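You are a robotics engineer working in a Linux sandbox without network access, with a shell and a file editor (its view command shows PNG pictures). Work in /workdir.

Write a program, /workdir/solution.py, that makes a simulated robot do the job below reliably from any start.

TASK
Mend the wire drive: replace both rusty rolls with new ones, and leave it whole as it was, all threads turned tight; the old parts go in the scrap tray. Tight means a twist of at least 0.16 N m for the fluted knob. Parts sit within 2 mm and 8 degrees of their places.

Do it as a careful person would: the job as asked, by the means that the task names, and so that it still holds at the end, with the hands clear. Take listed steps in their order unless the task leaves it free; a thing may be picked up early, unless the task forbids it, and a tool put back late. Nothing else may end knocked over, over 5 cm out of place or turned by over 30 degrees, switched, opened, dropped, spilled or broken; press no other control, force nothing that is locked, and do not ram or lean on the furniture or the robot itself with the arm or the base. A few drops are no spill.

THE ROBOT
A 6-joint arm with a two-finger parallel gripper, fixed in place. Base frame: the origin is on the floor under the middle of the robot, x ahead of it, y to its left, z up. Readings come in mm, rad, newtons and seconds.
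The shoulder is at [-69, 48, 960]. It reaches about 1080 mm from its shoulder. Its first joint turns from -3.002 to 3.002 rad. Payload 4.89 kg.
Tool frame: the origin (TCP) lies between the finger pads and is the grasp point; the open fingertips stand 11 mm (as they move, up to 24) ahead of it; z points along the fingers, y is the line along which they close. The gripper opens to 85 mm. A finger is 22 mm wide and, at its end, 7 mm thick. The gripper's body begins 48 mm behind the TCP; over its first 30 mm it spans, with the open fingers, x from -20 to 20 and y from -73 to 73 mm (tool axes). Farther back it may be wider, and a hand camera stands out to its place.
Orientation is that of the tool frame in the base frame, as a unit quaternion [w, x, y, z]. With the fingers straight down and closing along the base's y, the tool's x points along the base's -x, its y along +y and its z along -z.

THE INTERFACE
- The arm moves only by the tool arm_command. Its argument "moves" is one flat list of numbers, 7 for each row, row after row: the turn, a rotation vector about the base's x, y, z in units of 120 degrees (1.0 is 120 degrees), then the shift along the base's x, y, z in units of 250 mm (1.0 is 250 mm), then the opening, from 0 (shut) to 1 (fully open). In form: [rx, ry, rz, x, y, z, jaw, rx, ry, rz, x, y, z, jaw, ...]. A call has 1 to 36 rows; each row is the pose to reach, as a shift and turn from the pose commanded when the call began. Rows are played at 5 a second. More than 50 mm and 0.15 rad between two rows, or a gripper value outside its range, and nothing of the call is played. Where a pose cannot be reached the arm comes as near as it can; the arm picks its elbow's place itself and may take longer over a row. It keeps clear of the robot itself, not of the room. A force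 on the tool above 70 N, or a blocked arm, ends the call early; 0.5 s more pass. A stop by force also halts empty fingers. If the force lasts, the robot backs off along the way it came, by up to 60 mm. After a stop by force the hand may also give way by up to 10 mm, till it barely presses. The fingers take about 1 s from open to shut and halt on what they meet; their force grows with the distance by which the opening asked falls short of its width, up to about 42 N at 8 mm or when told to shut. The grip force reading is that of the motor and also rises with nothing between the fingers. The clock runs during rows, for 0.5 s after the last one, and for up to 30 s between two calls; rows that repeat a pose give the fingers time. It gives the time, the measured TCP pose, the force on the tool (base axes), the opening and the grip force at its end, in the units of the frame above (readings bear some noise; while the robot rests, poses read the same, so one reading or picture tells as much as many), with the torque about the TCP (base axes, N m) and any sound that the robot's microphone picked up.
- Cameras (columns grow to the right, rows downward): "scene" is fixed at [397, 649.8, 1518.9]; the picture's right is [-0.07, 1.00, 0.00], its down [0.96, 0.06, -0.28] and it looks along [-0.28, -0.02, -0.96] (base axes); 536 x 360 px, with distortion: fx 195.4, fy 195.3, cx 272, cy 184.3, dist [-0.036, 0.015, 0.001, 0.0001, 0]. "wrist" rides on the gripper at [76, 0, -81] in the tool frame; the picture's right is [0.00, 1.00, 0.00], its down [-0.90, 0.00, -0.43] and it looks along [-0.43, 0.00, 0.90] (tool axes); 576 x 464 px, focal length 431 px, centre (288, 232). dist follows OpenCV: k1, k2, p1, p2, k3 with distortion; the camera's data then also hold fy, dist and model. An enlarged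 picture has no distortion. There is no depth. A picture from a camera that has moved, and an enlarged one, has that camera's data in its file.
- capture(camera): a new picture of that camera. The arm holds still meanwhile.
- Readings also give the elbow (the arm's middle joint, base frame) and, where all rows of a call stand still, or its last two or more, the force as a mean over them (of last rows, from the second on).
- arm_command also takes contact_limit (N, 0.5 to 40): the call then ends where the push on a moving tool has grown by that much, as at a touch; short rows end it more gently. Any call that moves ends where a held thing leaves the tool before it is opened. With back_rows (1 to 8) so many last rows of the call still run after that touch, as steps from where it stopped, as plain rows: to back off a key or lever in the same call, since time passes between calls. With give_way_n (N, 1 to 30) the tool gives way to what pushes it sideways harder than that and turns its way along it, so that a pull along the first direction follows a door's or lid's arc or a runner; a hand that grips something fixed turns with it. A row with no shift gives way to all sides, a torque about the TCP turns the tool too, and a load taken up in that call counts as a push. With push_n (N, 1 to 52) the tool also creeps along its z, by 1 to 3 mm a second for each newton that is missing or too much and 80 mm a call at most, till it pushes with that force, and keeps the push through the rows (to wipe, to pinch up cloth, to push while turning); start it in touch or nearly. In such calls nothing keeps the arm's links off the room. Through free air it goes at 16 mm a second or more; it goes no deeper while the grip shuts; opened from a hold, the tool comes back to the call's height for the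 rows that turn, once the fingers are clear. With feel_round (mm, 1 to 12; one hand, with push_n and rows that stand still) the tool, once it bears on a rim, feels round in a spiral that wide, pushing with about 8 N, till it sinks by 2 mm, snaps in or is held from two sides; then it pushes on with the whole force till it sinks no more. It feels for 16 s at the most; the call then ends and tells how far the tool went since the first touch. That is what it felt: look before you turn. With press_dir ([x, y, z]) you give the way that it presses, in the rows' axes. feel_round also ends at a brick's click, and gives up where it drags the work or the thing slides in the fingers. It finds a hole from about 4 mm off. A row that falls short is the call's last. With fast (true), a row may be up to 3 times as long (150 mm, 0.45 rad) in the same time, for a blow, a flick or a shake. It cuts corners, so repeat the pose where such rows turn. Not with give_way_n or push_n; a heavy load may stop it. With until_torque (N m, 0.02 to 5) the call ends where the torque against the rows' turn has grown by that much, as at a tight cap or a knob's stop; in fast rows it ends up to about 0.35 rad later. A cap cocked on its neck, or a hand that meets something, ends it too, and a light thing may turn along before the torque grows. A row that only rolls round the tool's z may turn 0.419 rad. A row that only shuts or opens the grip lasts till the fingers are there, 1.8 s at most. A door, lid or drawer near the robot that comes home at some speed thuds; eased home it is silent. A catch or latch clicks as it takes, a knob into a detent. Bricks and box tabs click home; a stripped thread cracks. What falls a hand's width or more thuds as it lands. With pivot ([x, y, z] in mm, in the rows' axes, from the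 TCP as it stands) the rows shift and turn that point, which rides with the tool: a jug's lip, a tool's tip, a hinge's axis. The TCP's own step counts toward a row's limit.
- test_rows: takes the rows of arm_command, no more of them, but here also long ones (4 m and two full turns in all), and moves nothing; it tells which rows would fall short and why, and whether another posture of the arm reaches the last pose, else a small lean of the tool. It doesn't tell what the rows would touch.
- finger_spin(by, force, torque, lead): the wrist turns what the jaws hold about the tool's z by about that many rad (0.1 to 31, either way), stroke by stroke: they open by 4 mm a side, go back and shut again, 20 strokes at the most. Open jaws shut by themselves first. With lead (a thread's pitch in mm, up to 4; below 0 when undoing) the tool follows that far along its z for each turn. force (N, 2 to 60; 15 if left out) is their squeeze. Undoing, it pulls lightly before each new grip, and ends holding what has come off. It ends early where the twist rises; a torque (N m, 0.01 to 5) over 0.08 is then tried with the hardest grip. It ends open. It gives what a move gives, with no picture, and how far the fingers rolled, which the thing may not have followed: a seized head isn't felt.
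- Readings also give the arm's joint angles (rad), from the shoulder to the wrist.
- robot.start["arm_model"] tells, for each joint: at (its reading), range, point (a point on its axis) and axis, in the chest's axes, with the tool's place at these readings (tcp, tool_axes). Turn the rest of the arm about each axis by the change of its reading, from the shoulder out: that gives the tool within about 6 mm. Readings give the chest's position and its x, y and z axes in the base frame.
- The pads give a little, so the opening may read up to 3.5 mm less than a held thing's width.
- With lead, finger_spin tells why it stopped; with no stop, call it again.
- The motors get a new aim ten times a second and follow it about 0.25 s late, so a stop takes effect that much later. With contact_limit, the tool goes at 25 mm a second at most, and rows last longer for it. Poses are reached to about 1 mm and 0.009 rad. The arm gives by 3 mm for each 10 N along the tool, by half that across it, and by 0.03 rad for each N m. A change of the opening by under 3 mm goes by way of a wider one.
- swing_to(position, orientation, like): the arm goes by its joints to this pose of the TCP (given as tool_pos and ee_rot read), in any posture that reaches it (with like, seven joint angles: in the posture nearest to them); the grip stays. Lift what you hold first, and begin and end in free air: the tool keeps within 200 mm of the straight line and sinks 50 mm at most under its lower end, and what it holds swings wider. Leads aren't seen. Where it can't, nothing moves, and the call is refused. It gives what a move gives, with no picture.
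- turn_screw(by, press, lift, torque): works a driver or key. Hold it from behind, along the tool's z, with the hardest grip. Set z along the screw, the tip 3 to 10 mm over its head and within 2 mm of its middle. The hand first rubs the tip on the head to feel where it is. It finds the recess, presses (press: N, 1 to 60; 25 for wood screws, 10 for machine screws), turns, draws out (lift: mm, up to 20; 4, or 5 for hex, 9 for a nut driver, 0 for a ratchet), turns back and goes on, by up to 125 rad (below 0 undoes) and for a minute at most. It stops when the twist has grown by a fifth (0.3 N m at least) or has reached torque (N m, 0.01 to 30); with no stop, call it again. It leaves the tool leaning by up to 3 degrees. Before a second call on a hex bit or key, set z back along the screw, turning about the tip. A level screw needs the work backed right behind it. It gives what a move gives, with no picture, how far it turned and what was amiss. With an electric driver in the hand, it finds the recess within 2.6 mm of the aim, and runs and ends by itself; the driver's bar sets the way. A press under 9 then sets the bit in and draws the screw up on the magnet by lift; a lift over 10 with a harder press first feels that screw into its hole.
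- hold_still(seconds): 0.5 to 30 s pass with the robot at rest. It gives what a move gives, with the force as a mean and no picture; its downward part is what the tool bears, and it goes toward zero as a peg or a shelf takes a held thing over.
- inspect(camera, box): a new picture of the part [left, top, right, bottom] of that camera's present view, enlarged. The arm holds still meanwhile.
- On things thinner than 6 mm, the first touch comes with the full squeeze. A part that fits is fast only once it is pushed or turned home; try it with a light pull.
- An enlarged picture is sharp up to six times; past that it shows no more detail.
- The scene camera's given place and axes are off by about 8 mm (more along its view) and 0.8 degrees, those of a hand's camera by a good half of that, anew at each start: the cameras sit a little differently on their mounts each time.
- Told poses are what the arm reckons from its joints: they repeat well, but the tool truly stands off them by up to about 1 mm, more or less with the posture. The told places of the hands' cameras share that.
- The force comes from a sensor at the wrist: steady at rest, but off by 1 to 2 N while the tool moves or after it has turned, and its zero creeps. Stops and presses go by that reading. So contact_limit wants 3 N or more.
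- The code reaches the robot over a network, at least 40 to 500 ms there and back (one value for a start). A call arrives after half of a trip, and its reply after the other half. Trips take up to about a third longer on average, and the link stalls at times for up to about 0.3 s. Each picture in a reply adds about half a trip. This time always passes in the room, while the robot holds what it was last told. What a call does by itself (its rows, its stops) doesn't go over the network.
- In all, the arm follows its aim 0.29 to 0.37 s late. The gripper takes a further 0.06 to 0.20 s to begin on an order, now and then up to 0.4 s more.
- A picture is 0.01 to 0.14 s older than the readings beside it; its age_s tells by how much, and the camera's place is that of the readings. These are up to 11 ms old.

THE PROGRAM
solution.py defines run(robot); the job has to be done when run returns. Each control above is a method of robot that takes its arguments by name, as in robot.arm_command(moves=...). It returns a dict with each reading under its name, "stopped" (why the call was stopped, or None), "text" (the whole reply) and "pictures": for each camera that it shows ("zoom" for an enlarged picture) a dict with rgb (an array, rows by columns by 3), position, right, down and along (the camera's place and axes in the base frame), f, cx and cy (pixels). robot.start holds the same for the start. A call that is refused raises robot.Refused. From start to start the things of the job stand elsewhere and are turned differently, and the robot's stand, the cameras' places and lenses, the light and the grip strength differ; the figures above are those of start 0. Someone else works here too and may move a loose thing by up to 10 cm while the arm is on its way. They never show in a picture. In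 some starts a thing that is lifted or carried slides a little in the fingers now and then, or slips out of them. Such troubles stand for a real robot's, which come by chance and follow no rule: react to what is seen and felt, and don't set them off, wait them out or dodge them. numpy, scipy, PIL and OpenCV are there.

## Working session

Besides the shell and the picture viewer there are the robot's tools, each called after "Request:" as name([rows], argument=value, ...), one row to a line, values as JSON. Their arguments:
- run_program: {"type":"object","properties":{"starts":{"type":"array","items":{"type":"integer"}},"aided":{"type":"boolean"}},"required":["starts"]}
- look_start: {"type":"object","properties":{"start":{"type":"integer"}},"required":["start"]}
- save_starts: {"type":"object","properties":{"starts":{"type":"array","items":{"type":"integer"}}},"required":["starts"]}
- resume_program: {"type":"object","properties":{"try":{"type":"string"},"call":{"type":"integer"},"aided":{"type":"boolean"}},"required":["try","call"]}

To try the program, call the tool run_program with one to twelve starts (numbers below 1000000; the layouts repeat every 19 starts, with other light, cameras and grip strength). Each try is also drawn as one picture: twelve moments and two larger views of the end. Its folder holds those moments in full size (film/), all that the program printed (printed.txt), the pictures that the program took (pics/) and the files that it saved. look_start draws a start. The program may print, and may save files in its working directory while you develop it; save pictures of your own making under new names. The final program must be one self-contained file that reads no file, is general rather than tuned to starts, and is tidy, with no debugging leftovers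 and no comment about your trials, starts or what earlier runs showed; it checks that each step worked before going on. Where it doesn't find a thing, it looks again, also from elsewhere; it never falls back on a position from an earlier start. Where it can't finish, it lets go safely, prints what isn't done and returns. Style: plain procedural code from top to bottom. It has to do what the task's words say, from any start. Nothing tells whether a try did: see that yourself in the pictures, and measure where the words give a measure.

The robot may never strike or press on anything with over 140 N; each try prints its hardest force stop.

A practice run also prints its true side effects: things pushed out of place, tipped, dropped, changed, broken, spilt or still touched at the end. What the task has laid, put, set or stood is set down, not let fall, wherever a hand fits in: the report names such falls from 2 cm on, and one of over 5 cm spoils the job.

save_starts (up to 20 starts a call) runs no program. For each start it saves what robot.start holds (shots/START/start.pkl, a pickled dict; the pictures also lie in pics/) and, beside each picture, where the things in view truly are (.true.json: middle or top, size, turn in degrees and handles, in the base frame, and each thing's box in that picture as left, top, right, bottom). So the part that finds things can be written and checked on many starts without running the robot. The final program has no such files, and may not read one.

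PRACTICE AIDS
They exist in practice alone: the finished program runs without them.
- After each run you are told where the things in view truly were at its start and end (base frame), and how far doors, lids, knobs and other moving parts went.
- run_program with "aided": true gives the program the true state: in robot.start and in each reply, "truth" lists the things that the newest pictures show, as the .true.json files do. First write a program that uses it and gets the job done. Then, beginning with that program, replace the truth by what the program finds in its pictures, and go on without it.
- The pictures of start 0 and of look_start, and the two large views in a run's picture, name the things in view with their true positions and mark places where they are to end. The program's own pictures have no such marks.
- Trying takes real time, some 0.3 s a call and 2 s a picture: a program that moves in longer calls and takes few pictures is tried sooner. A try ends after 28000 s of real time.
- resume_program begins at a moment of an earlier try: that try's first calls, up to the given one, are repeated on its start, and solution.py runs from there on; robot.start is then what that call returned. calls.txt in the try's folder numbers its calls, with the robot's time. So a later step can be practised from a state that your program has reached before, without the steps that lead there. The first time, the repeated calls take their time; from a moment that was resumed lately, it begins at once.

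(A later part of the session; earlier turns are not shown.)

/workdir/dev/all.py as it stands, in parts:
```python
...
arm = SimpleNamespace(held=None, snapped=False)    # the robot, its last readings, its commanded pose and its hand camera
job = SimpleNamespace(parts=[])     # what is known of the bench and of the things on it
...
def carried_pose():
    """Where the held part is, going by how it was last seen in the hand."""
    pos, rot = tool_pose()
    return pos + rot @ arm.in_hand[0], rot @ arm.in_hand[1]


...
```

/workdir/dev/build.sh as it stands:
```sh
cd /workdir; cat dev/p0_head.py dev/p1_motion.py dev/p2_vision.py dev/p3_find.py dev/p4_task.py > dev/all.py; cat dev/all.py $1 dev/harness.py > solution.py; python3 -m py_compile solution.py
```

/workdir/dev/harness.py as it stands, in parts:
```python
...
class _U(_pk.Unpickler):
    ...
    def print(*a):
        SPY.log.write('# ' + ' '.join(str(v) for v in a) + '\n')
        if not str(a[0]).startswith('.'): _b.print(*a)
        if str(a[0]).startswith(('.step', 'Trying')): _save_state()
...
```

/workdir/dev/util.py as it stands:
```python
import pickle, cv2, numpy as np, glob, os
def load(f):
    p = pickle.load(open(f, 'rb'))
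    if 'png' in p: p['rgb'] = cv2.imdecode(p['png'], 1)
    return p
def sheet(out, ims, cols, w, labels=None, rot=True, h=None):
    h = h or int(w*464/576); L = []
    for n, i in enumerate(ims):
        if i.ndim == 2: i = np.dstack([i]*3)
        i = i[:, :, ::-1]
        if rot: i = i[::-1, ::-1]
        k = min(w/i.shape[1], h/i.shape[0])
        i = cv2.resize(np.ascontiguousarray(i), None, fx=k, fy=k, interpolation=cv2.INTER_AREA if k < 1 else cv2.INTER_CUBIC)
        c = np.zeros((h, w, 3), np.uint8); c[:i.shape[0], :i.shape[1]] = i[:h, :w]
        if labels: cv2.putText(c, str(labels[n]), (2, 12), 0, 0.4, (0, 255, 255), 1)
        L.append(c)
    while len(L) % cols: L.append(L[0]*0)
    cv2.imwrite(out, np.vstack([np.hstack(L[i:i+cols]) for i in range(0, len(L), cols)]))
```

View /workdir/runs/022_start17/pics/001_zoom.png

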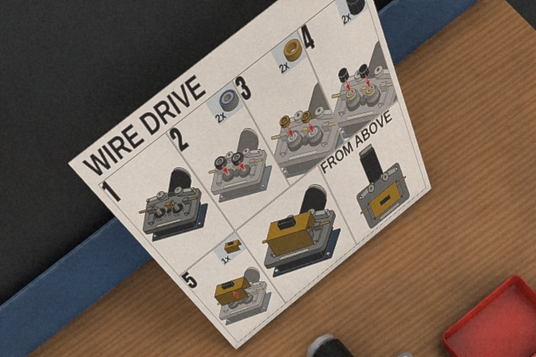

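```bash
cd /workdir && grep -h -B2 -A1 "left the fingers" runs/021_start{2,17}/log.txt | cut -c1-190; cat > dev/x_drop.py <<'E'


# ---- development: let go of carried parts on purpose, to exercise the recovery
import traceback as _tb2
_send, _rng, _drops = send, None, {}
SEED, RATE = 1, 0.3
def send(rows, **options):
    global _rng
    if _rng is None:
        _rng = np.random.default_rng(int(abs(sum(arm.robot.start['tool_pos'])) * 10) + SEED)
    names = [f.name for f in _tb2.extract_stack()]
    if arm.held and len(rows) > 4 and ('carry' in names or 'draw_off' in names) and _drops.get(id(arm.held), 0) < 2:
        if _rng.random() < RATE * (0.3 if 'draw_off' in names else 1):
            _drops[id(arm.held)] = _drops.get(id(arm.held), 0) + 1
            k = int(_rng.integers(1, len(rows) - 1))
            _send(rows[:k] + [(p, r, arm.width + 5) for p, r, _ in rows[k:k + 3]], **options)
            arm.gap = 0
            print('.drop', arm.held.kind.name, ((carried_pose()[0] - job.drive[0]) @ job.drive[1]).round(0))
            _send([(arm.pos, arm.rot, 0)] * 2)
            return False
    return _send(rows, **options)
E
bash dev/build.sh dev/x_drop.py
```

```text
123 park>carry>move t281 [523.8, 287.8, 832.5] h90 l0 F[0.0, 0.0, -0.3] Tz-0.02 g0.0 stopped in row 11: the held thing left the tool;
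124 park>carry>move t282 [523.8, 287.7, 832.3] h90 l0 F[0.1, 0.0, -0.5] Tz-0.01 g0.0 
# Trying again: the collar left the fingers.
125 back_off>set_gap t284 [523.8, 287.8, 832.3] h90 l0 F[0.1, -0.1, -0.3] Tz-0.01 g8.1 
--
149 park>carry>move t328 [478.8, 351.9, 789.9] h90 l0 F[0.0, -0.1, -0.2] Tz-0.04 g0.0 stopped in row 18: the held thing left the tool;
150 park>carry>move t329 [478.8, 351.7, 789.7] h90 l0 F[0.0, -0.2, -0.2] Tz-0.02 g0.0 
# Trying again: the collar left the fingers.
151 back_off>set_gap t330 [478.8, 351.7, 789.7] h90 l0 F[0.1, -0.3, -0.2] Tz-0.01 g8.1 
--
202 scrap>carry>move t425 [522.2, 352.1, 833.0] h90 l0 F[-0.2, -0.1, -0.2] Tz-0.01 g0.0 stopped in row 12: the held thing left the tool;
203 scrap>carry>move t426 [522.4, 352.0, 833.0] h90 l0 F[-0.1, 0.1, -0.1] Tz-0.01 g0.0 
# Trying again: the rusty roll left the fingers.
204 back_off>set_gap t428 [522.4, 352.0, 833.0] h90 l0 F[0.1, -0.2, -0.1] Tz-0.01 g8.1 
--
284 pick>take_from_bench>set_gap t589 [389.0, 376.0, 764.4] h90 l0 F[-0.5, 0.3, 0.4] Tz0.01 g26.1 
285 pick>take_from_bench>move t591 [388.7, 375.4, 780.5] h90 l0 F[-0.2, 0.3, -0.1] Tz-0.01 g0.0 
# Trying again: the collar left the fingers.
286 back_off>set_gap t592 [388.6, 375.3, 780.5] h90 l0 F[0.2, 0.3, -0.4] Tz-0.01 g8.1 
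--
199 seat>put_on>carry>move t437 [459.0, 576.0, 796.9] h85 l0 F[0.4, 0.2, -1.1] Tz-0.01 g0.0 stopped in row 17: the held thing left the tool;
200 seat>put_on>carry>move t438 [459.1, 577.2, 797.4] h85 l0 F[-0.2, -0.3, -0.4] Tz-0.01 g0.0 
# Trying again: the new roll left the fingers.
201 back_off>set_gap t440 [459.1, 577.2, 797.4] h85 l0 F[0.3, -0.2, -0.4] Tz-0.01 g8.1 
--
422 close_guard>seat>put_on>carry>move t879 [405.6, 371.6, 839.6] h90 l0 F[1.2, 0.2, -0.6] Tz0.01 g0.0 stopped in row 17: the held thing left the tool;
423 close_guard>seat>put_on>carry>move t880 [405.6, 371.4, 839.9] h90 l0 F[0.0, 0.2, -0.1] Tz0.01 g0.0 
# Trying again: the guard left the fingers.
424 back_off>set_gap t882 [405.6, 371.4, 839.9] h90 l0 F[0.4, 0.6, -0.2] Tz0.01 g8.1 
```

Request:
run_program(starts=[0,1,3,4,5,6,7,8,9,10,12,18], aided=true)

```text
start 0: the program ran to its end; ended at 1409 s after 600 calls; force stops 0; side effects: none; picture: runs/023_start0/film.png
truly, at the start (base frame, mm): new roll middle [673.0, 777.0, 758.0], turned 176.0 degrees; new roll middle [718.0, 619.0, 753.0], turned 156.0 degrees; roll guard middle [635.0, 470.0, 824.0], turned -90.0 degrees; roll scrap top [640.0, 240.0, 744.0], turned -90.0 degrees
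truly, at the end (base frame, mm): brass collar middle [635.0, 502.0, 814.0], turned 39.0 degrees; new roll middle [635.0, 502.0, 804.0], turned -16.0 degrees; fluted knob middle [635.0, 502.0, 826.0], turned -95.0 degrees; roll guard middle [635.0, 470.0, 824.0], turned -90.0 degrees; rusty roll middle [661.0, 262.0, 750.0], turned -170.0 degrees; rusty roll middle [619.0, 227.0, 750.0], turned -101.0 degrees; roll scrap top [640.0, 240.0, 744.0], turned -90.0 degrees; scrap tray middle [640.0, 240.0, 757.0], turned -90.0 degrees; leaflet middle [964.0, 534.0, 873.0], turned -84.0 degrees; green roll board middle [706.0, 743.0, 752.0], turned -96.0 degrees
Trying again: the guard left the fingers.
Trying again: the knob left the fingers.
Trying again: the rusty roll left the fingers.
Trying again: the rusty roll left the fingers.
Trying again: the new roll left the fingers.
Trying again: the collar left the fingers.
Trying again: the collar was not gripped.
Trying again: the collar left the fingers.
Trying again: the collar left the fingers.
Trying again: the knob is no longer where it was.
Trying again: the knob left the fingers.
Done: both rolls are new, the knobs are tight and the guard is back on.
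real 1334 s, cpu 22 s

start 1: the program ran to its end; ended at 601 s after 284 calls; force stops 0; side effects: none; picture: runs/023_start1/film.png
truly, at the start (base frame, mm): new roll middle [498.0, 535.0, 754.0], turned -155.0 degrees; new roll middle [482.0, 741.0, 758.0], turned 87.0 degrees; roll guard middle [535.0, 420.0, 824.0], turned -90.0 degrees; roll scrap top [540.0, 190.0, 744.0], turned -90.0 degrees; scrap tray middle [540.0, 190.0, 757.0], turned -90.0 degrees
truly, at the end (base frame, mm): new roll middle [498.0, 535.0, 754.0], turned -155.0 degrees; brass collar middle [339.0, 515.0, 744.0], turned -90.0 degrees; new roll middle [482.0, 741.0, 758.0], turned 87.0 degrees; brass collar middle [318.0, 439.0, 744.0], turned -90.0 degrees; fluted knob middle [415.0, 496.0, 748.0], turned 126.0 degrees; fluted knob middle [394.0, 419.0, 748.0], turned -62.0 degrees; roll guard middle [355.0, 241.0, 774.0], turned -90.0 degrees; rusty roll middle [274.0, 372.0, 746.0], turned 61.0 degrees; rusty roll middle [519.0, 177.0, 750.0], turned -131.0 degrees; roll scrap top [540.0, 190.0, 744.0], turned -90.0 degrees; scrap tray middle [540.0, 190.0, 757.0], turned -90.0 degrees; green roll board middle [517.0, 681.0, 752.0], turned -61.0 degrees
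Trying again: the knob left the fingers.
Trying again: the knob left the fingers.
Trying again: the rusty roll left the fingers.
Trying again: the rusty roll left the fingers.
Trying again: the rusty roll left the fingers.
Stopped, since there is no room to turn the rusty roll over. Not done: scrap a rusty roll, fit a new roll, fit a new roll, put a collar back, put a collar back, screw a knob tight, screw a knob tight, put the guard back.
real 597 s, cpu 14 s

start 3: the program ran to its end; ended at 1213 s after 516 calls; force stops 0; side effects: none; picture: runs/023_start3/film.png
truly, at the start (base frame, mm): new roll middle [48.0, 892.0, 758.0], turned -24.0 degrees; new roll middle [156.0, 634.0, 746.0], turned -18.0 degrees; roll guard middle [187.0, 711.0, 824.0], turned -45.0 degrees; roll scrap top [354.0, 552.0, 744.0], turned -45.0 degrees; scrap tray middle [354.0, 552.0, 757.0], turned -45.0 degrees
truly, at the end (base frame, mm): new roll middle [165.0, 733.0, 804.0], turned 31.0 degrees; brass collar middle [165.0, 733.0, 814.0], turned -47.0 degrees; fluted knob middle [165.0, 733.0, 826.0], turned -42.0 degrees; roll guard middle [187.0, 711.0, 824.0], turned -45.0 degrees; rusty roll middle [360.0, 579.0, 750.0], turned -135.0 degrees; scrap tray middle [354.0, 552.0, 757.0], turned -45.0 degrees; leaflet middle [457.0, 845.0, 873.0], turned -55.0 degrees; green roll board middle [4.0, 872.0, 752.0], turned -15.0 degrees
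Trying again: the guard left the fingers.
Trying again: the guard left the fingers.
Trying again: the guard is no longer where it was.
Trying again: the knob left the fingers.
Trying again: the collar left the fingers.
Trying again: the collar left the fingers.
Done: both rolls are new, the knobs are tight and the guard is back on.
real 1180 s, cpu 22 s

start 4: the program ran to its end; ended at 1057 s after 553 calls; force stops 0; side effects: none; picture: runs/023_start4/film.png
truly, at the start (base frame, mm): new roll middle [419.0, 481.0, 746.0], turned -6.0 degrees; new roll middle [457.0, 400.0, 746.0], turned -112.0 degrees; brass collar middle [535.0, 338.0, 814.0], turned -90.0 degrees; roll guard middle [535.0, 370.0, 824.0], turned -90.0 degrees; rusty roll middle [535.0, 338.0, 804.0], turned -90.0 degrees; roll scrap top [540.0, 140.0, 744.0], turned -90.0 degrees; scrap tray middle [540.0, 140.0, 757.0], turned -90.0 degrees; leaflet middle [859.0, 388.0, 873.0], turned -84.0 degrees
truly, at the end (base frame, mm): new roll middle [535.0, 402.0, 804.0], turned -107.0 degrees; brass collar middle [535.0, 402.0, 814.0], turned -91.0 degrees; fluted knob middle [535.0, 402.0, 826.0], turned -78.0 degrees; roll guard middle [535.0, 370.0, 824.0], turned -90.0 degrees; scrap tray middle [540.0, 140.0, 757.0], turned -90.0 degrees; green roll board middle [590.0, 609.0, 752.0], turned -90.0 degrees; leaflet middle [859.0, 388.0, 873.0], turned -84.0 degrees
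Trying again: the guard left the fingers.
Trying again: the knob left the fingers.
Trying again: the collar left the fingers.
Trying again: the new roll left the fingers.
Trying again: the new roll left the fingers.
Trying again: the new roll left the fingers.
Trying again: the collar left the fingers.
Trying again: the knob left the fingers.
Trying again: the guard left the fingers.
Done: both rolls are new, the knobs are tight and the guard is back on.
real 1137 s, cpu 18 s

start 5: the program ran to its end; ended at 325 s after 160 calls; force stops 0; side effects: none; picture: runs/023_start5/film.png
truly, at the start (base frame, mm): new roll middle [519.0, 600.0, 746.0], turned 21.0 degrees; new roll middle [619.0, 586.0, 760.0], turned -96.0 degrees; roll guard middle [635.0, 370.0, 824.0], turned -90.0 degrees; roll scrap top [640.0, 140.0, 744.0], turned -90.0 degrees
truly, at the end (base frame, mm): new roll middle [519.0, 600.0, 746.0], turned 21.0 degrees; brass collar middle [635.0, 402.0, 814.0], turned -90.0 degrees; new roll middle [619.0, 586.0, 760.0], turned -96.0 degrees; brass collar middle [635.0, 338.0, 814.0], turned -90.0 degrees; fluted knob middle [635.0, 402.0, 826.0], turned -90.0 degrees; fluted knob middle [635.0, 338.0, 826.0], turned -90.0 degrees; roll guard middle [522.0, 348.0, 769.0], turned -92.0 degrees; rusty roll middle [635.0, 402.0, 804.0], turned -90.0 degrees; rusty roll middle [635.0, 338.0, 804.0], turned -90.0 degrees; roll scrap top [640.0, 140.0, 744.0], turned -90.0 degrees; scrap tray middle [640.0, 140.0, 757.0], turned -90.0 degrees; green roll board middle [720.0, 656.0, 752.0], turned -89.0 degrees; leaflet middle [952.0, 267.0, 873.0], turned -79.0 degrees
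Trying again: the guard left the fingers.
Trying again: the guard left the fingers.
Trying again: the guard was not gripped.
Trying again: the guard was not gripped.
Trying again: the guard was not gripped.
Trying again: the guard was not gripped.
Trying again: the guard was not gripped.
Trying again: the guard was not gripped.
Stopped, since too many tries failed. Not done: take the guard off, take a knob off, take a knob off, take a collar off, take a collar off, scrap a rusty roll, scrap a rusty roll, fit a new roll, fit a new roll, put a collar back, put a collar back, screw a knob tight, screw a knob tight, put the guard back.
real 308 s, cpu 18 s

start 6: the program ran to its end; ended at 1087 s after 538 calls; force stops 0; side effects: none; picture: runs/023_start6/film.png
truly, at the start (base frame, mm): new roll middle [493.0, -322.0, 746.0], turned 56.0 degrees; new roll middle [614.0, -107.0, 761.0], turned -35.0 degrees; roll guard middle [585.0, -280.0, 824.0], turned -90.0 degrees; roll scrap top [590.0, -510.0, 744.0], turned -90.0 degrees; green roll board middle [604.0, -41.0, 752.0], turned -102.0 degrees
truly, at the end (base frame, mm): new roll middle [493.0, -322.0, 746.0], turned 56.0 degrees; new roll middle [614.0, -107.0, 761.0], turned -35.0 degrees; brass collar middle [361.0, -303.0, 744.0], turned -91.0 degrees; fluted knob middle [429.0, -264.0, 748.0], turned -171.0 degrees; roll guard middle [405.0, -448.0, 774.0], turned -90.0 degrees; roll scrap top [590.0, -510.0, 744.0], turned -90.0 degrees; scrap tray middle [590.0, -510.0, 757.0], turned -90.0 degrees; leaflet middle [892.0, -312.0, 873.0], turned -103.0 degrees; green roll board middle [604.0, -41.0, 752.0], turned -102.0 degrees
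Trying again: the knob left the fingers.
Trying again: the knob left the fingers.
Trying again: the collar left the fingers.
Trying again: the rusty roll left the fingers.
Stopped, since the rusty roll was not found. Not done: scrap a rusty roll, scrap a rusty roll, fit a new roll, fit a new roll, put a collar back, put a collar back, screw a knob tight, screw a knob tight, put the guard back.
real 1003 s, cpu 30 s

start 7: the program ran to its end; ended at 831 s after 409 calls; force stops 0; side effects: none; picture: runs/023_start7/film.png
truly, at the start (base frame, mm): new roll middle [515.0, 511.0, 761.0], turned -10.0 degrees; new roll middle [399.0, 620.0, 758.0], turned -105.0 degrees; roll guard middle [535.0, 370.0, 824.0], turned -90.0 degrees; roll scrap top [540.0, 140.0, 744.0], turned -90.0 degrees
truly, at the end (base frame, mm): new roll middle [515.0, 511.0, 761.0], turned -10.0 degrees; brass collar middle [535.0, 402.0, 814.0], turned -90.0 degrees; new roll middle [399.0, 620.0, 758.0], turned -105.0 degrees; brass collar middle [535.0, 338.0, 814.0], turned -90.0 degrees; fluted knob middle [383.0, 382.0, 755.0], turned -16.0 degrees; fluted knob middle [398.0, 363.0, 748.0], turned -51.0 degrees; roll guard middle [355.0, 190.0, 774.0], turned -90.0 degrees; rusty roll middle [535.0, 402.0, 804.0], turned -90.0 degrees; rusty roll middle [535.0, 338.0, 804.0], turned -90.0 degrees; roll scrap top [540.0, 140.0, 744.0], turned -90.0 degrees; scrap tray middle [540.0, 140.0, 757.0], turned -90.0 degrees; leaflet middle [899.0, 431.0, 873.0], turned -87.0 degrees; green roll board middle [500.0, 606.0, 752.0], turned -69.0 degrees
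Trying again: the knob left the fingers.
Stopped, since the knob was not found. Not done: take a knob off, take a collar off, take a collar off, scrap a rusty roll, scrap a rusty roll, fit a new roll, fit a new roll, put a collar back, put a collar back, screw a knob tight, screw a knob tight, put the guard back.
real 810 s, cpu 19 s

start 8: the program ran to its end; ended at 602 s after 279 calls; force stops 0; side effects: none; picture: runs/023_start8/film.png
truly, at the start (base frame, mm): new roll middle [584.0, 808.0, 758.0], turned 26.0 degrees; new roll middle [560.0, 733.0, 758.0], turned -77.0 degrees; roll guard middle [635.0, 470.0, 824.0], turned -90.0 degrees; roll scrap top [640.0, 240.0, 744.0], turned -90.0 degrees
truly, at the end (base frame, mm): new roll middle [584.0, 808.0, 758.0], turned 26.0 degrees; brass collar middle [635.0, 502.0, 814.0], turned -90.0 degrees; new roll middle [560.0, 733.0, 758.0], turned -77.0 degrees; brass collar middle [528.0, 438.0, 754.0], turned -90.0 degrees; fluted knob middle [515.0, 546.0, 748.0], turned 33.0 degrees; fluted knob middle [495.0, 469.0, 748.0], turned -62.0 degrees; roll guard middle [455.0, 290.0, 774.0], turned -90.0 degrees; rusty roll middle [635.0, 502.0, 804.0], turned -90.0 degrees; rusty roll middle [635.0, 438.0, 804.0], turned -90.0 degrees; roll scrap top [640.0, 240.0, 744.0], turned -90.0 degrees; scrap tray middle [640.0, 240.0, 757.0], turned -90.0 degrees; green roll board middle [665.0, 711.0, 752.0], turned -88.0 degrees; leaflet middle [951.0, 497.0, 873.0], turned -88.0 degrees
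Trying again: the knob left the fingers.
Trying again: the collar left the fingers.
Trying again: the collar was not gripped.
Trying again: the collar was not gripped.
Trying again: the collar was not gripped.
Trying again: the collar was not gripped.
Trying again: the collar was not gripped.
Trying again: the collar was not gripped.
Trying again: the collar was not gripped.
Stopped, since too many tries failed. Not done: take a collar off, take a collar off, scrap a rusty roll, scrap a rusty roll, fit a new roll, fit a new roll, put a collar back, put a collar back, screw a knob tight, screw a knob tight, put the guard back.
real 560 s, cpu 13 s

start 9: the program ran to its end; ended at 1004 s after 513 calls; force stops 0; side effects: none; picture: runs/023_start9/film.png
truly, at the start (base frame, mm): new roll middle [699.0, -78.0, 746.0], turned 32.0 degrees; new roll middle [743.0, 9.0, 746.0], turned -3.0 degrees; roll guard middle [711.0, -187.0, 824.0], turned -135.0 degrees; roll scrap top [552.0, -354.0, 744.0], turned -135.0 degrees; scrap tray middle [552.0, -354.0, 757.0], turned -135.0 degrees
truly, at the end (base frame, mm): brass collar middle [733.0, -165.0, 814.0], turned -137.0 degrees; new roll middle [733.0, -164.0, 804.0], turned 82.0 degrees; fluted knob middle [733.0, -165.0, 826.0], turned -54.0 degrees; roll guard middle [711.0, -187.0, 824.0], turned -135.0 degrees; rusty roll middle [577.0, -361.0, 750.0], turned 135.0 degrees; roll scrap top [552.0, -354.0, 744.0], turned -135.0 degrees; scrap tray middle [552.0, -354.0, 757.0], turned -135.0 degrees; green roll board middle [919.0, -57.0, 752.0], turned -135.0 degrees; leaflet middle [979.0, -430.0, 873.0], turned -132.0 degrees
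Trying again: the knob left the fingers.
Trying again: the knob had toppled.
Trying again: the collar left the fingers.
Trying again: the collar left the fingers.
Trying again: the rusty roll left the fingers.
Trying again: the new roll left the fingers.
Done: both rolls are new, the knobs are tight and the guard is back on.
real 1020 s, cpu 12 s

start 10: the program ran to its end; ended at 1187 s after 618 calls; force stops 0; side effects: none; picture: runs/023_start10/film.png
truly, at the start (base frame, mm): new roll middle [525.0, 559.0, 759.0], turned -54.0 degrees; new roll middle [432.0, 671.0, 746.0], turned 160.0 degrees; roll guard middle [535.0, 420.0, 824.0], turned -90.0 degrees; roll scrap top [540.0, 190.0, 744.0], turned -90.0 degrees
truly, at the end (base frame, mm): brass collar middle [535.0, 452.0, 814.0], turned -92.0 degrees; new roll middle [535.0, 452.0, 804.0], turned 165.0 degrees; fluted knob middle [535.0, 452.0, 826.0], turned 115.0 degrees; roll guard middle [535.0, 420.0, 824.0], turned -90.0 degrees; rusty roll middle [518.0, 177.0, 750.0], turned -106.0 degrees; scrap tray middle [540.0, 190.0, 757.0], turned -90.0 degrees; green roll board middle [612.0, 650.0, 752.0], turned -78.0 degrees; leaflet middle [915.0, 324.0, 873.0], turned -90.0 degrees
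Trying again: the knob left the fingers.
Trying again: the collar left the fingers.
Trying again: the rusty roll left the fingers.
Trying again: the rusty roll left the fingers.
Trying again: the rusty roll left the fingers.
Trying again: the collar left the fingers.
Trying again: the collar left the fingers.
Trying again: the knob left the fingers.
Trying again: the knob is no longer where it was.
Trying again: the knob left the fingers.
Trying again: the knob had toppled.
Trying again: the knob had toppled.
Done: both rolls are new, the knobs are tight and the guard is back on.
real 1162 s, cpu 20 s

start 12: the program ran to its end; ended at 1277 s after 630 calls; force stops 0; side effects: none; picture: runs/023_start12/film.png
truly, at the start (base frame, mm): new roll middle [251.0, 592.0, 746.0], turned 31.0 degrees; new roll middle [69.0, 750.0, 746.0], turned 11.0 degrees; roll guard middle [329.0, 640.0, 824.0], turned -45.0 degrees; roll scrap top [495.0, 481.0, 744.0], turned -45.0 degrees; scrap tray middle [495.0, 481.0, 757.0], turned -45.0 degrees
truly, at the end (base frame, mm): brass collar middle [306.0, 663.0, 814.0], turned 13.0 degrees; new roll middle [307.0, 663.0, 804.0], turned 32.0 degrees; fluted knob middle [306.0, 663.0, 826.0], turned -23.0 degrees; roll guard middle [329.0, 640.0, 824.0], turned -45.0 degrees; rusty roll middle [502.0, 507.0, 750.0], turned -135.0 degrees; rusty roll middle [492.0, 456.0, 750.0], turned 178.0 degrees; roll scrap top [495.0, 481.0, 744.0], turned -45.0 degrees; scrap tray middle [495.0, 481.0, 757.0], turned -45.0 degrees; green roll board middle [199.0, 848.0, 752.0], turned -45.0 degrees; leaflet middle [632.0, 786.0, 873.0], turned -50.0 degrees
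Trying again: the collar left the fingers.
Trying again: the rusty roll left the fingers.
Trying again: the new roll left the fingers.
Trying again: the new roll left the fingers.
Trying again: the collar left the fingers.
Trying again: the collar was not gripped.
Trying again: the collar was not gripped.
Trying again: the collar was not gripped.
Trying again: the knob left the fingers.
Trying again: the knob left the fingers.
Trying again: the guard left the fingers.
Trying again: the guard left the fingers.
Trying again: the guard had toppled.
Trying again: the guard had toppled.
Done: both rolls are new, the knobs are tight and the guard is back on.
real 1251 s, cpu 28 s

start 18: the program ran to its end; ended at 1273 s after 604 calls; force stops 0; side effects: none; picture: runs/023_start18/film.png
truly, at the start (base frame, mm): new roll middle [537.0, 509.0, 753.0], turned -153.0 degrees; new roll middle [445.0, 669.0, 746.0], turned -56.0 degrees; brass collar middle [535.0, 338.0, 814.0], turned -90.0 degrees; roll guard middle [535.0, 370.0, 824.0], turned -90.0 degrees; rusty roll middle [535.0, 338.0, 804.0], turned -90.0 degrees; roll scrap top [540.0, 140.0, 744.0], turned -90.0 degrees; scrap tray middle [540.0, 140.0, 757.0], turned -90.0 degrees
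truly, at the end (base frame, mm): brass collar middle [535.0, 402.0, 814.0], turned -79.0 degrees; new roll middle [535.0, 402.0, 804.0], turned -46.0 degrees; fluted knob middle [535.0, 402.0, 826.0], turned -80.0 degrees; roll guard middle [535.0, 370.0, 824.0], turned -90.0 degrees; rusty roll middle [562.0, 155.0, 750.0], turned -171.0 degrees; rusty roll middle [520.0, 127.0, 750.0], turned -180.0 degrees; roll scrap top [540.0, 140.0, 744.0], turned -90.0 degrees; scrap tray middle [540.0, 140.0, 757.0], turned -90.0 degrees; green roll board middle [625.0, 636.0, 752.0], turned -89.0 degrees; leaflet middle [882.0, 308.0, 873.0], turned -85.0 degrees
Trying again: the collar left the fingers.
Trying again: the collar left the fingers.
Trying again: the rusty roll left the fingers.
Trying again: the new roll left the fingers.
Trying again: the new roll left the fingers.
Trying again: the new roll left the fingers.
Trying again: the new roll does not go on.
Trying again: the new roll left the fingers.
Trying again: the collar left the fingers.
Trying again: the knob left the fingers.
Trying again: the guard left the fingers.
Done: both rolls are new, the knobs are tight and the guard is back on.
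real 1308 s, cpu 20 s
```

```bash
cd /workdir && grep -c "# .drop" runs/023*/log.txt | tr '\n' ' '; echo; for s in 1 5 7 8; do echo "== $s"; grep "^# " runs/023_start$s/log.txt | tac | awk '{print} /\.drop/{exit}' | tac | cut -c1-130 | head -14; done; echo == 6; grep "^# " runs/023_start6/log.txt | tac | awk '{print} /\.drop/{exit}' | tac | cut -c1-130 | head -8
```

```text
runs/023_start0/log.txt:8 runs/023_start1/log.txt:5 runs/023_start10/log.txt:9 runs/023_start12/log.txt:9 runs/023_start18/log.txt:7 runs/023_start3/log.txt:5 runs/023_start4/log.txt:9 runs/023_start5/log.txt:2 runs/023_start6/log.txt:4 runs/023_start7/log.txt:1 runs/023_start8/log.txt:2 runs/023_start9/log.txt:5 
== 1
# .drop rusty roll [  -6. -154.   52.]
# Trying again: the rusty roll left the fingers.
# .tray [541.6 190.5 740.3] -0.3
# .close rusty roll [529.4 284.5 753.3] body [-0.13 -0.99 -0.04] 2.8 3
# .close rusty roll [524.2 285.3 760.9] 59.9 1.0 0.0
# .plan rusty roll 0.8 13.7 [-0.46 -0.06 -0.89] (40.0, 48.0)
# .confirm rusty roll toppled 0.66
# Stopped, since there is no room to turn the rusty roll over. Not done: scrap a rusty roll, fit a new roll, fit a new roll, put a
# .hand rusty roll [275.95 371.82 766.57] moved [ 0.37 -0.39 -0.16] [-0. -0. -0.] 1.0
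== 5
# .drop guard [-99.   0. 110.]
# Trying again: the guard left the fingers.
# .close guard [557.5 347.5 767.8] body [ 1.   -0.02  0.02] 1.01 4
# .plan guard -2.5 12.3 [ 0.02 -0.   -1.  ] (44.0, 58.0)
# .confirm guard toppled 0.88
# Trying again: the guard was not gripped.
# .close guard [557.4 347.4 767.8] body [ 1.   -0.02  0.02] 1.01 4
# .plan guard -2.6 16.4 [ 0.02  0.01 -1.  ] (44.0, 58.0)
# .confirm guard toppled 1.0
# Trying again: the guard was not gripped.
# .close guard [557.4 347.5 768.1] body [ 1.   -0.02  0.02] 1.04 4
# .plan guard -2.5 20.3 [ 0.02 -0.   -1.  ] (44.0, 58.0)
# .confirm guard toppled 1.0
# Trying again: the guard was not gripped.
== 7
# .drop knob [-159.    8.   33.]
# Trying again: the knob left the fingers.
# .close knob [342.5 243.7 756.7] body [ 0.04 -0.99  0.14] 5.09 2
# .close knob [530.4 399.9 815.6] body [-0.66 -0.28  0.69] 1.72 2
# .close knob [542.3 511.6 741.3] body [0.82 0.39 0.42] 5.64 2
# .close knob [408.3 620.1 749.2] body [-0.76 -0.11  0.65] 3.67 3
# .close knob [514.  510.8 768.3] 22.1 0.9296875 -0.264655
# .close knob [533.6 447.6 723.3] body [ 0.12 -0.77  0.62] 4.89 2
# .close knob [532.2 525.2 753.2] body [-0.9  -0.24 -0.35] 3.08 2
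# .close knob [408.5 619.5 750.9] body [-0.74 -0.03  0.67] 3.61 3
# .close knob [535.6 526.  753.5] body [0.85 0.35 0.4 ] 2.94 2
# .close knob [397.8 620.  764.9] 29.5 1.0 0.3
# .close knob [407.5 616.2 747.2] body [-0.57  0.47  0.67] 5.18 4
# .close knob [535.7 334.5 812.5] body [ 0.12 -0.71  0.69] 1.7 2
== 8
# .drop collar [-67. -31.  63.]
# Trying again: the collar left the fingers.
# .close collar [527.2 438.4 754.3] body [-1.   -0.01 -0.02] 1.03 4
# .close collar [653.9 470.4 802.3] body [ 0.98 -0.05  0.18] 0.77 2
# .plan collar -5.4 9.5 [-0.42  0.1  -0.9 ] (27.0, 35.0)
# .confirm collar toppled 1.0
# Trying again: the collar was not gripped.
# .close collar [653.7 470.2 802.8] body [ 0.97 -0.05  0.25] 0.84 2
# .plan collar -5.9 13.6 [-0.35  0.11 -0.93] (27.0, 35.0)
# .confirm collar toppled 0.95
# Trying again: the collar was not gripped.
# .close collar [653.7 470.1 802.6] body [ 0.97 -0.06  0.25] 0.84 2
# .plan collar -5.7 17.2 [-0.35  0.07 -0.94] (27.0, 35.0)
# .confirm collar toppled 0.96
== 6
# .drop rusty roll [-99. -32.  63.]
# Trying again: the rusty roll left the fingers.
# .tray [ 591.6 -510.5  740.5] 0.1
# .close rusty roll [ 528.7 -224.5  759.9] body [-0.99  0.11  0.  ] 3.48 4
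# .close rusty roll [ 400.1 -382.1  783. ] body [0.05 0.99 0.11] 4.79 2
# .close rusty roll [ 585.6 -248.   802.6] body [-0.46 -0.4   0.79] 1.86 4
# .close rusty roll [ 528.7 -224.5  759.6] body [-0.99  0.11  0.01] 2.93 4
# .close rusty roll [ 585.4 -248.3  804. ] body [ 0.08 -0.38  0.92] 1.74 4
```

```bash
cd /workdir && cat > dev/tr.py <<'E'
import pickle,glob,sys,re
d,name,lo,hi=sys.argv[1],sys.argv[2],int(sys.argv[3]),int(sys.argv[4])
last=None
for f in sorted(glob.glob(d+'/v*.pkl')):
    n=int(re.findall(r'v(\d+)\.pkl',f)[0])
    if lo<=n<=hi:
        p=pickle.load(open(f,'rb'))
        t=[(t['centre'],t['yaw'],t['tilt']) for t in p['truth'] or [] if name in t['name']]
        if t!=last and t: print(n,p['who'][-40:],t); last=t
E
cat dev/tile.py; grep -n "drop" runs/023_start{1,5,6,7,8}/log.txt | tail -20
```

```text
import sys; sys.path.insert(0,'/workdir/dev')
from util import *
fs=sys.argv[5:]
sheet(sys.argv[1],[load(f)['rgb'] if f.endswith('.pkl') else cv2.imread(f)[:,:,::-1] for f in fs],int(sys.argv[2]),int(sys.argv[3]),[f.replace('runs/','')[:-4] for f in fs],int(sys.argv[4]))
runs/023_start1/log.txt:122:# .drop knob [-88.  32.  48.]
runs/023_start1/log.txt:143:# .drop knob [-120.   76.   28.]
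runs/023_start1/log.txt:209:# .drop rusty roll [-85. -86.  62.]
runs/023_start1/log.txt:251:# .drop rusty roll [-80. -20.  71.]
runs/023_start1/log.txt:275:# .drop rusty roll [  -6. -154.   52.]
runs/023_start5/log.txt:30:# .drop guard [  0.   0. 148.]
runs/023_start5/log.txt:51:# .drop guard [-99.   0. 110.]
runs/023_start6/log.txt:123:# .drop knob [-108.   74.   28.]
runs/023_start6/log.txt:144:# .drop knob [-108.   80.   28.]
runs/023_start6/log.txt:193:# .drop collar [-60.  32.  72.]
runs/023_start6/log.txt:231:# .drop rusty roll [-99. -32.  63.]
runs/023_start7/log.txt:122:# .drop knob [-159.    8.   33.]
runs/023_start8/log.txt:122:# .drop knob [-115.   54.   28.]
runs/023_start8/log.txt:157:# .drop collar [-67. -31.  63.]
```

```bash
cd /workdir && for s in 5 6 7 8; do awk '/# .drop/{n=NR} {L[NR]=$0} END{for(i=n;i<n+40;i++) if (L[i] ~ /PIC/) {split(L[i],a," "); printf "%s ", a[1]}; print ""}' runs/023_start$s/log.txt; done; python3 dev/tr.py runs/023_start6 rusty 195 230; python3 dev/tr.py runs/023_start7 knob 105 130;  python3 dev/tr.py runs/023_start8 collar 135 160; python3 dev/tr.py runs/023_start5 guard 20 160; python3 dev/tr.py runs/023_start1 rusty 235 290
```

```text
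46 48 50 52 54 57 65 67 69 71 73 
202 204 206 208 210 212 214 216 218 220 222 224 226 228 230 
118 120 122 124 126 128 130 132 134 136 138 140 142 144 146 148 
145 147 149 151 153 155 157 159 161 164 171 
202 scrap>find_tray>snap [([529.0, -224.0, 759.0], 80.0, 92)]
204 scrap>locate>look_at>snap [([585.0, -248.0, 804.0], -90.0, 0), ([529.0, -224.0, 759.0], 80.0, 92)]
118 pick>take_from_bench>locate>look_at>snap [([383.0, 382.0, 755.0], -16.0, 45), ([398.0, 363.0, 748.0], -51.0, 0)]
137 pick>take_from_drive>look_in_hand>snap [([635.0, 502.0, 814.0], -90.0, 0), ([635.0, 438.0, 814.0], -90.0, 0)]
145 pick>take_from_bench>locate>look_at>snap [([635.0, 502.0, 814.0], -90.0, 0), ([528.0, 438.0, 754.0], -90.0, 90)]
23 pick>take_from_drive>look_in_hand>snap [([635.0, 370.0, 824.0], -90.0, 0)]
30 pick>take_from_bench>locate>look_at>snap [([635.0, 370.0, 825.0], -90.0, 0)]
46 pick>take_from_bench>locate>look_at>snap [([522.0, 348.0, 769.0], -92.0, 90)]
235 scrap>find_tray>snap [([524.0, 286.0, 760.0], -96.0, 60), ([519.0, 177.0, 750.0], -131.0, 0)]
278 leave_safely>park>look_in_hand>snap [([275.0, 371.0, 766.0], 61.0, 0), ([519.0, 177.0, 750.0], -131.0, 0)]
```

```bash
cd /workdir && python3 dev/tile.py /tmp/a.png 4 380 0 runs/023_start5/v0{46,48,50,52}.pkl runs/023_start6/v2{04,06,08,10}.pkl runs/023_start7/v1{18,20,22,24}.pkl runs/023_start8/v1{45,47,49,51}.pkl
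```

```text
(no output)
```

View /tmp/a.png

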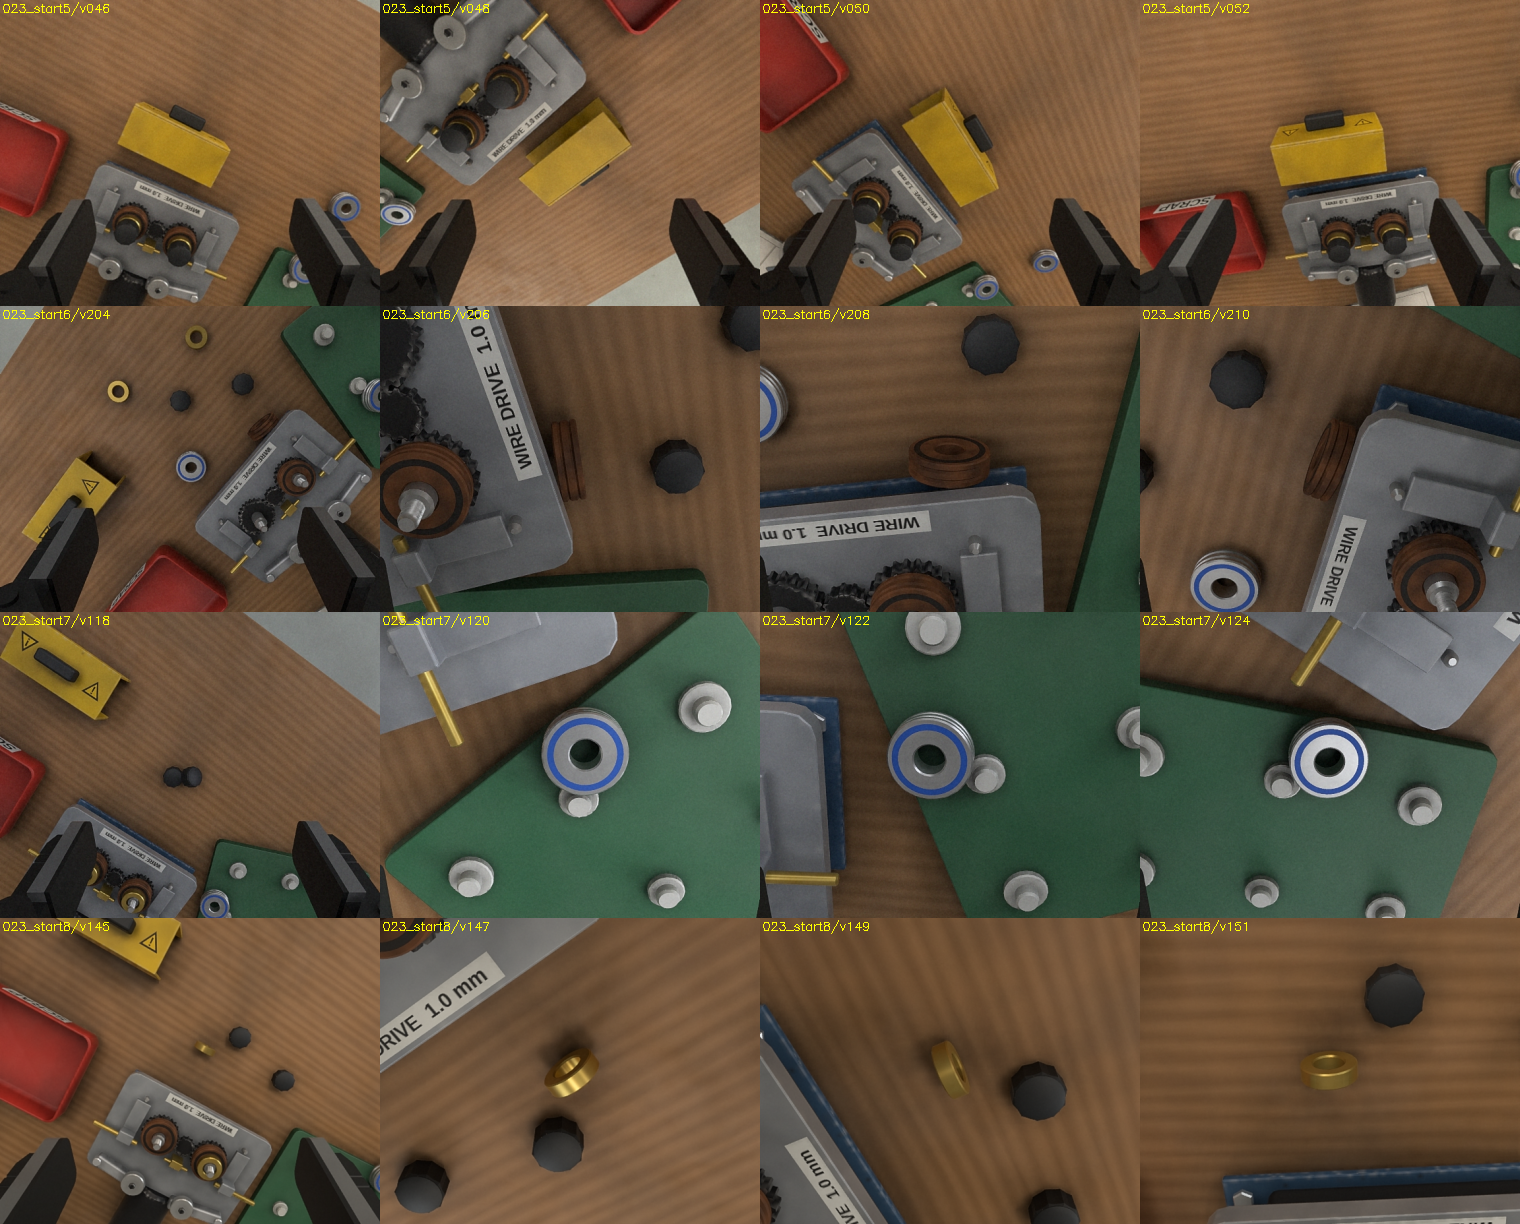

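```bash
cd /workdir && grep -E "^(5[5-9]|6[0-1]|7[5-9]) " runs/023_start5/log.txt | cut -c1-170; grep -n -B7 "collar was not gripped" runs/023_start12/log.txt | grep -E "#|creep|set_gap" | cut -c1-170; grep -n "close collar\|plan collar\|drop" runs/023_start12/log.txt | cut -c1-120; grep -B22 "does not go on" runs/023_start18/log.txt | grep "#" | cut -c1-150
```

```text
55 pick>take_from_bench>travel>move t102 [570.6, 349.3, 884.7] h171 l1 F[1.3, -0.5, 0.3] Tz0.02 g58.0 
56 pick>take_from_bench>travel>move t104 [571.3, 347.2, 808.0] h179 l1 F[0.2, -0.4, 0.6] Tz0.02 g58.0 
57 pick>take_from_bench>last_look>snap PIC
58 pick>take_from_bench>creep t106 [571.1, 347.0, 784.4] h179 l1 F[0.8, -0.6, -0.2] Tz0.01 g58.0 
59 pick>take_from_bench>set_gap t108 [571.0, 347.1, 784.4] h179 l1 F[0.9, -0.2, -0.2] Tz0.0 g0.0 
60 pick>take_from_bench>set_gap t110 [571.0, 347.1, 784.4] h179 l1 F[0.8, 0.1, -0.3] Tz-0.01 g58.5 
61 pick>take_from_bench>move t111 [571.2, 347.1, 809.1] h179 l1 F[0.7, 0.0, -0.1] Tz-0.03 g58.5 
75 pick>take_from_bench>travel>move t146 [571.3, 346.1, 808.7] h179 l1 F[0.3, 0.4, 0.3] Tz-0.01 g58.5 
76 pick>take_from_bench>last_look>snap PIC
77 pick>take_from_bench>creep t148 [571.7, 347.1, 784.8] h179 l1 F[0.6, -0.2, -0.1] Tz0.01 g58.5 
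78 pick>take_from_bench>set_gap t150 [571.7, 347.1, 784.8] h179 l1 F[0.4, -0.4, 0.1] Tz0.0 g0.0 
79 pick>take_from_bench>set_gap t152 [571.7, 347.1, 784.8] h179 l1 F[-0.1, -0.5, 0.0] Tz0.01 g58.0 
358-# .confirm collar [0.82 0.47 0.  ] 0.67
359-290 pick>take_from_bench>creep t620 [237.6, 596.4, 769.2] h61 l10 F[0.0, -0.1, -0.1] Tz-0.02 g35.3 
360-291 pick>take_from_bench>set_gap t622 [237.2, 597.0, 771.2] h61 l10 F[-0.9, 0.5, 5.4] Tz-0.03 g0.0 
361-292 pick>take_from_bench>set_gap t624 [237.2, 597.0, 771.3] h61 l10 F[0.1, -0.2, -0.5] Tz-0.02 g34.9 
363:# Trying again: the collar was not gripped.
376-# .confirm collar [-0.3   0.33  0.  ] 0.59
377-304 pick>take_from_bench>creep t644 [244.5, 586.1, 768.8] h81 l13 F[0.0, -0.3, -0.2] Tz0.0 g32.0 
378-305 pick>take_from_bench>set_gap t646 [244.2, 586.0, 771.0] h81 l13 F[-0.5, -0.3, 5.3] Tz-0.03 g0.0 
379-306 pick>take_from_bench>set_gap t648 [244.1, 586.0, 771.2] h81 l13 F[0.1, -0.2, -0.5] Tz-0.01 g32.0 
381:# Trying again: the collar was not gripped.
394-# .confirm collar [ 0.23 -0.09  0.  ] 0.77
395-318 pick>take_from_bench>creep t670 [258.6, 581.4, 768.7] h-98 l13 F[-0.2, 0.3, 0.3] Tz-0.01 g35.3 
396-319 pick>take_from_bench>set_gap t672 [258.8, 581.9, 772.2] h-98 l14 F[-0.5, -0.4, 6.9] Tz-0.02 g0.0 
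397-320 pick>take_from_bench>set_gap t674 [258.6, 581.7, 772.2] h-98 l13 F[0.0, 0.4, -0.7] Tz-0.01 g34.9 
399:# Trying again: the collar was not gripped.
149:# .drop collar [-0. 32. 91.]
179:# .drop rusty roll [ -54. -158.   51.]
270:# .drop new roll [  0.  32. 104.]
283:# .drop new roll [  1.  32. 105.]
313:# .plan collar 10.0 0.9 [ 0. -0. -1.] (27.0, 41.0)
334:# .plan collar 10.0 0.9 [ 0.01  0.   -1.  ] (27.0, 41.0)
342:# .drop collar [-32.  33. 102.]
354:# .close collar [238.7 592.7 746.1] 16.3 0.796875 0.0
355:# .plan collar 5.2 4.8 [ 0.1  -0.15 -0.98] (27.0, 35.0)
372:# .close collar [249.7 587.1 745.8] 16.9 0.828125 0.0
373:# .plan collar 0.3 6.7 [ 0.21  0.06 -0.98] (27.0, 32.0)
390:# .close collar [262.  585.5 745.9] 16.3 0.796875 0.0
391:# .plan collar 2.1 7.7 [ 0.15  0.18 -0.97] (27.0, 35.0)
408:# .close collar [271.  586.5 745.5] 2.0 0.8515625 0.0
409:# .plan collar 3.8 1.4 [ 0. -0. -1.] (27.0, 41.0)
438:# .drop knob [-49. -31.  90.]
459:# .drop knob [-93. -33.  28.]
669:# .drop guard [-134.  -61.   85.]
690:# .drop guard [-11.   0. 161.]
# .short new roll 22.47
# .short new roll 17.67 
# .hand new roll [536.19 335.93 847.6 ] moved [-0.16 -0.14 -0.46] [ 0.  -2.5  0. ] 1.0
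# .short new roll 21.81
# .short new roll 13.21 
# .hand new roll [264.25 446.3  766.45] moved [ 0.29 -0.16  0.22] [ 0.  -0.9  0. ] 1.0
# Trying again: the new roll does not go on.
```

```bash
cd /workdir && cat > dev/landed.py <<'E'
import pickle,glob,sys,re,numpy as np
names={'guard':'guard','knob':'knob','collar':'collar','new roll':'new roll','rusty roll':'rusty'}
for d in sys.argv[1:]:
    L=open(d+'/log.txt').read().split('\n'); n=0
    st=None
    for f in sorted(glob.glob(d+'/v*.pkl'))[:4]:
        for t in pickle.load(open(f,'rb'))['truth']:
            if 'guard' in t['name']: st=t
    a=np.radians(st['yaw']+90); R=np.array([[np.cos(a),-np.sin(a),0],[np.sin(a),np.cos(a),0],[0,0,1]]); o=np.array(st['centre'][:2]+[740])
    for i,l in enumerate(L):
        if l.startswith('# .drop'):
            k=l[8:l.index('[')].strip(); at=np.array(l[l.index('[')+1:-1].split(),float)
            seen=[]
            for m in L[i:i+14]:
                if 'PIC' in m:
                    p=pickle.load(open(d+'/v%03d.pkl'%int(m.split()[0]),'rb'))
                    seen+=[((np.array(t['centre'])-o)@R,t['tilt']) for t in p['truth'] if names[k] in t['name']]
                    if 'locate' in m: break
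            seen=[s for s in seen if not (abs(s[0][0])<2 and abs(abs(s[0][1])-32)<2 and np.linalg.norm(s[0][:2]-at[:2])>20)]
            if seen:
                s=min(seen,key=lambda s:np.linalg.norm(s[0][:2]-at[:2]))
                print('%-10s'%k,at.astype(int),'->',s[0].round().astype(int),'tilt',s[1],d[-3:])
E
python3 dev/landed.py runs/023* | sort
```

```text
collar     [ 0 32 91] -> [ 0 33 74] tilt 0 t12
collar     [-10 -32 102] -> [-44 -33  54] tilt 0 rt0
collar     [-101   31   24] -> [-95  31   4] tilt 0 rt0
collar     [-104  -32   37] -> [-94 -31   4] tilt 0 t10
collar     [-109  -39   37] -> [-103  -62    4] tilt 180 rt3
collar     [-11 -32 102] -> [-45 -31  54] tilt 0 t10
collar     [-134    2   28] -> [-117  -21    4] tilt 0 rt9
collar     [-146   61   28] -> [-122   43    4] tilt 0 t18
collar     [-174   59   24] -> [-156   33    4] tilt 0 rt9
collar     [-196   99   24] -> [-198   99    4] tilt 0 t18
collar     [-196  -18   24] -> [-222  -31    4] tilt 0 t10
collar     [-207   -7   24] -> [-233    0    4] tilt 0 rt4
collar     [-22 -32 102] -> [ -95 -105    4] tilt 180 rt3
collar     [-226   -2   24] -> [-196   -9    4] tilt 0 rt4
collar     [-32  33 102] -> [-98  32   4] tilt 0 t12
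collar     [-60  32  72] -> [-44  32  54] tilt 0 rt6
collar     [-65  32  61] -> [-89  32   4] tilt 0 rt0
collar     [-67 -31  63] -> [-107  -32   14] tilt 90 rt8
guard      [  0   0 148] -> [ 0  0 85] tilt 0 rt5
guard      [  1   0 146] -> [ 0  0 85] tilt 0 rt4
guard      [-104    0   98] -> [-116  -25   34] tilt 0 rt4
guard      [-11   0 161] -> [-144   16   31] tilt 142 t12
guard      [-117  -20   86] -> [-175    5   29] tilt 90 rt3
guard      [-134  -61   85] -> [-139  -79   34] tilt 0 t12
guard      [-153 -111   72] -> [-165 -143   34] tilt 0 t18
guard      [-180 -158   81] -> [-160 -129   34] tilt 0 rt3
guard      [-99   0 110] -> [-113  -22   29] tilt 90 rt5
knob       [-100  -32   48] -> [-106  -33    8] tilt 0 rt4
knob       [-108   74   28] -> [-108   70    8] tilt 0 rt6
knob       [-108   80   28] -> [-108   79    8] tilt 0 rt6
knob       [-115   54   28] -> [-124   50    8] tilt 0 rt8
knob       [-116  -26   28] -> [-119  -28    8] tilt 0 t10
knob       [-120   76   28] -> [-126   74    8] tilt 0 rt1
knob       [-159    8   33] -> [-152   12   15] tilt 45 rt7
knob       [-163   10   32] -> [-141   -2    8] tilt 0 rt9
knob       [-49 -31  90] -> [-78 -36   8] tilt 0 t12
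knob       [-60 -32  74] -> [-80 -36   8] tilt 0 rt0
knob       [-61  32  73] -> [-93  32   8] tilt 0 t10
knob       [-61  32  74] -> [-159   19    8] tilt 180 t10
knob       [-66  32  66] -> [-53  33  10] tilt 11 rt0
knob       [-81 -32  53] -> [-121  -32    8] tilt 0 rt4
knob       [-88  32  48] -> [-75  39   8] tilt 0 rt1
knob       [-93 -32  56] -> [-109  -32    8] tilt 0 t18
knob       [-93 -33  28] -> [-86 -33   8] tilt 0 t12
knob       [-99 -32  41] -> [-76 -33  20] tilt 0 rt3
new roll   [  0  32 104] -> [ 0 33 64] tilt 0 t12
new roll   [  1  32 105] -> [ 0 33 64] tilt 0 t12
new roll   [-33 -32 104] -> [-60 -29   8] tilt 172 t18
new roll   [-44  32 104] -> [-76  31   6] tilt 180 rt4
new roll   [-49 -32  96] -> [-115  -34    6] tilt 180 rt4
new roll   [-54 -33  79] -> [-71 -34   6] tilt 0 rt0
new roll   [-94  32  60] -> [-111   32    6] tilt 0 rt9
new roll   [-98 -10  64] -> [-94   5   6] tilt 0 rt4
rusty roll [  -6 -154   52] -> [ -11 -134   20] tilt 60 rt1
rusty roll [  29 -216   50] -> [  26 -208   10] tilt 0 rt0
rusty roll [  29 -216   51] -> [  27 -215   10] tilt 0 t18
rusty roll [ -1 -32  88] -> [  0 -33  64] tilt 0 rt9
rusty roll [ -43 -180   51] -> [ -89 -137    6] tilt 180 t10
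rusty roll [ -54 -158   51] -> [ -67 -129    6] tilt 0 t12
rusty roll [-100  -53   62] -> [-102  -32    6] tilt 0 rt0
rusty roll [-110   32   71] -> [-76  33   6] tilt 0 t10
rusty roll [-21 -97  71] -> [-86 -72   6] tilt 180 t10
rusty roll [-80 -20  71] -> [-98  12   6] tilt 0 rt1
rusty roll [-85 -86  62] -> [-100  -55    6] tilt 0 rt1
rusty roll [-99 -32  63] -> [-56  56  19] tilt 92 rt6
```

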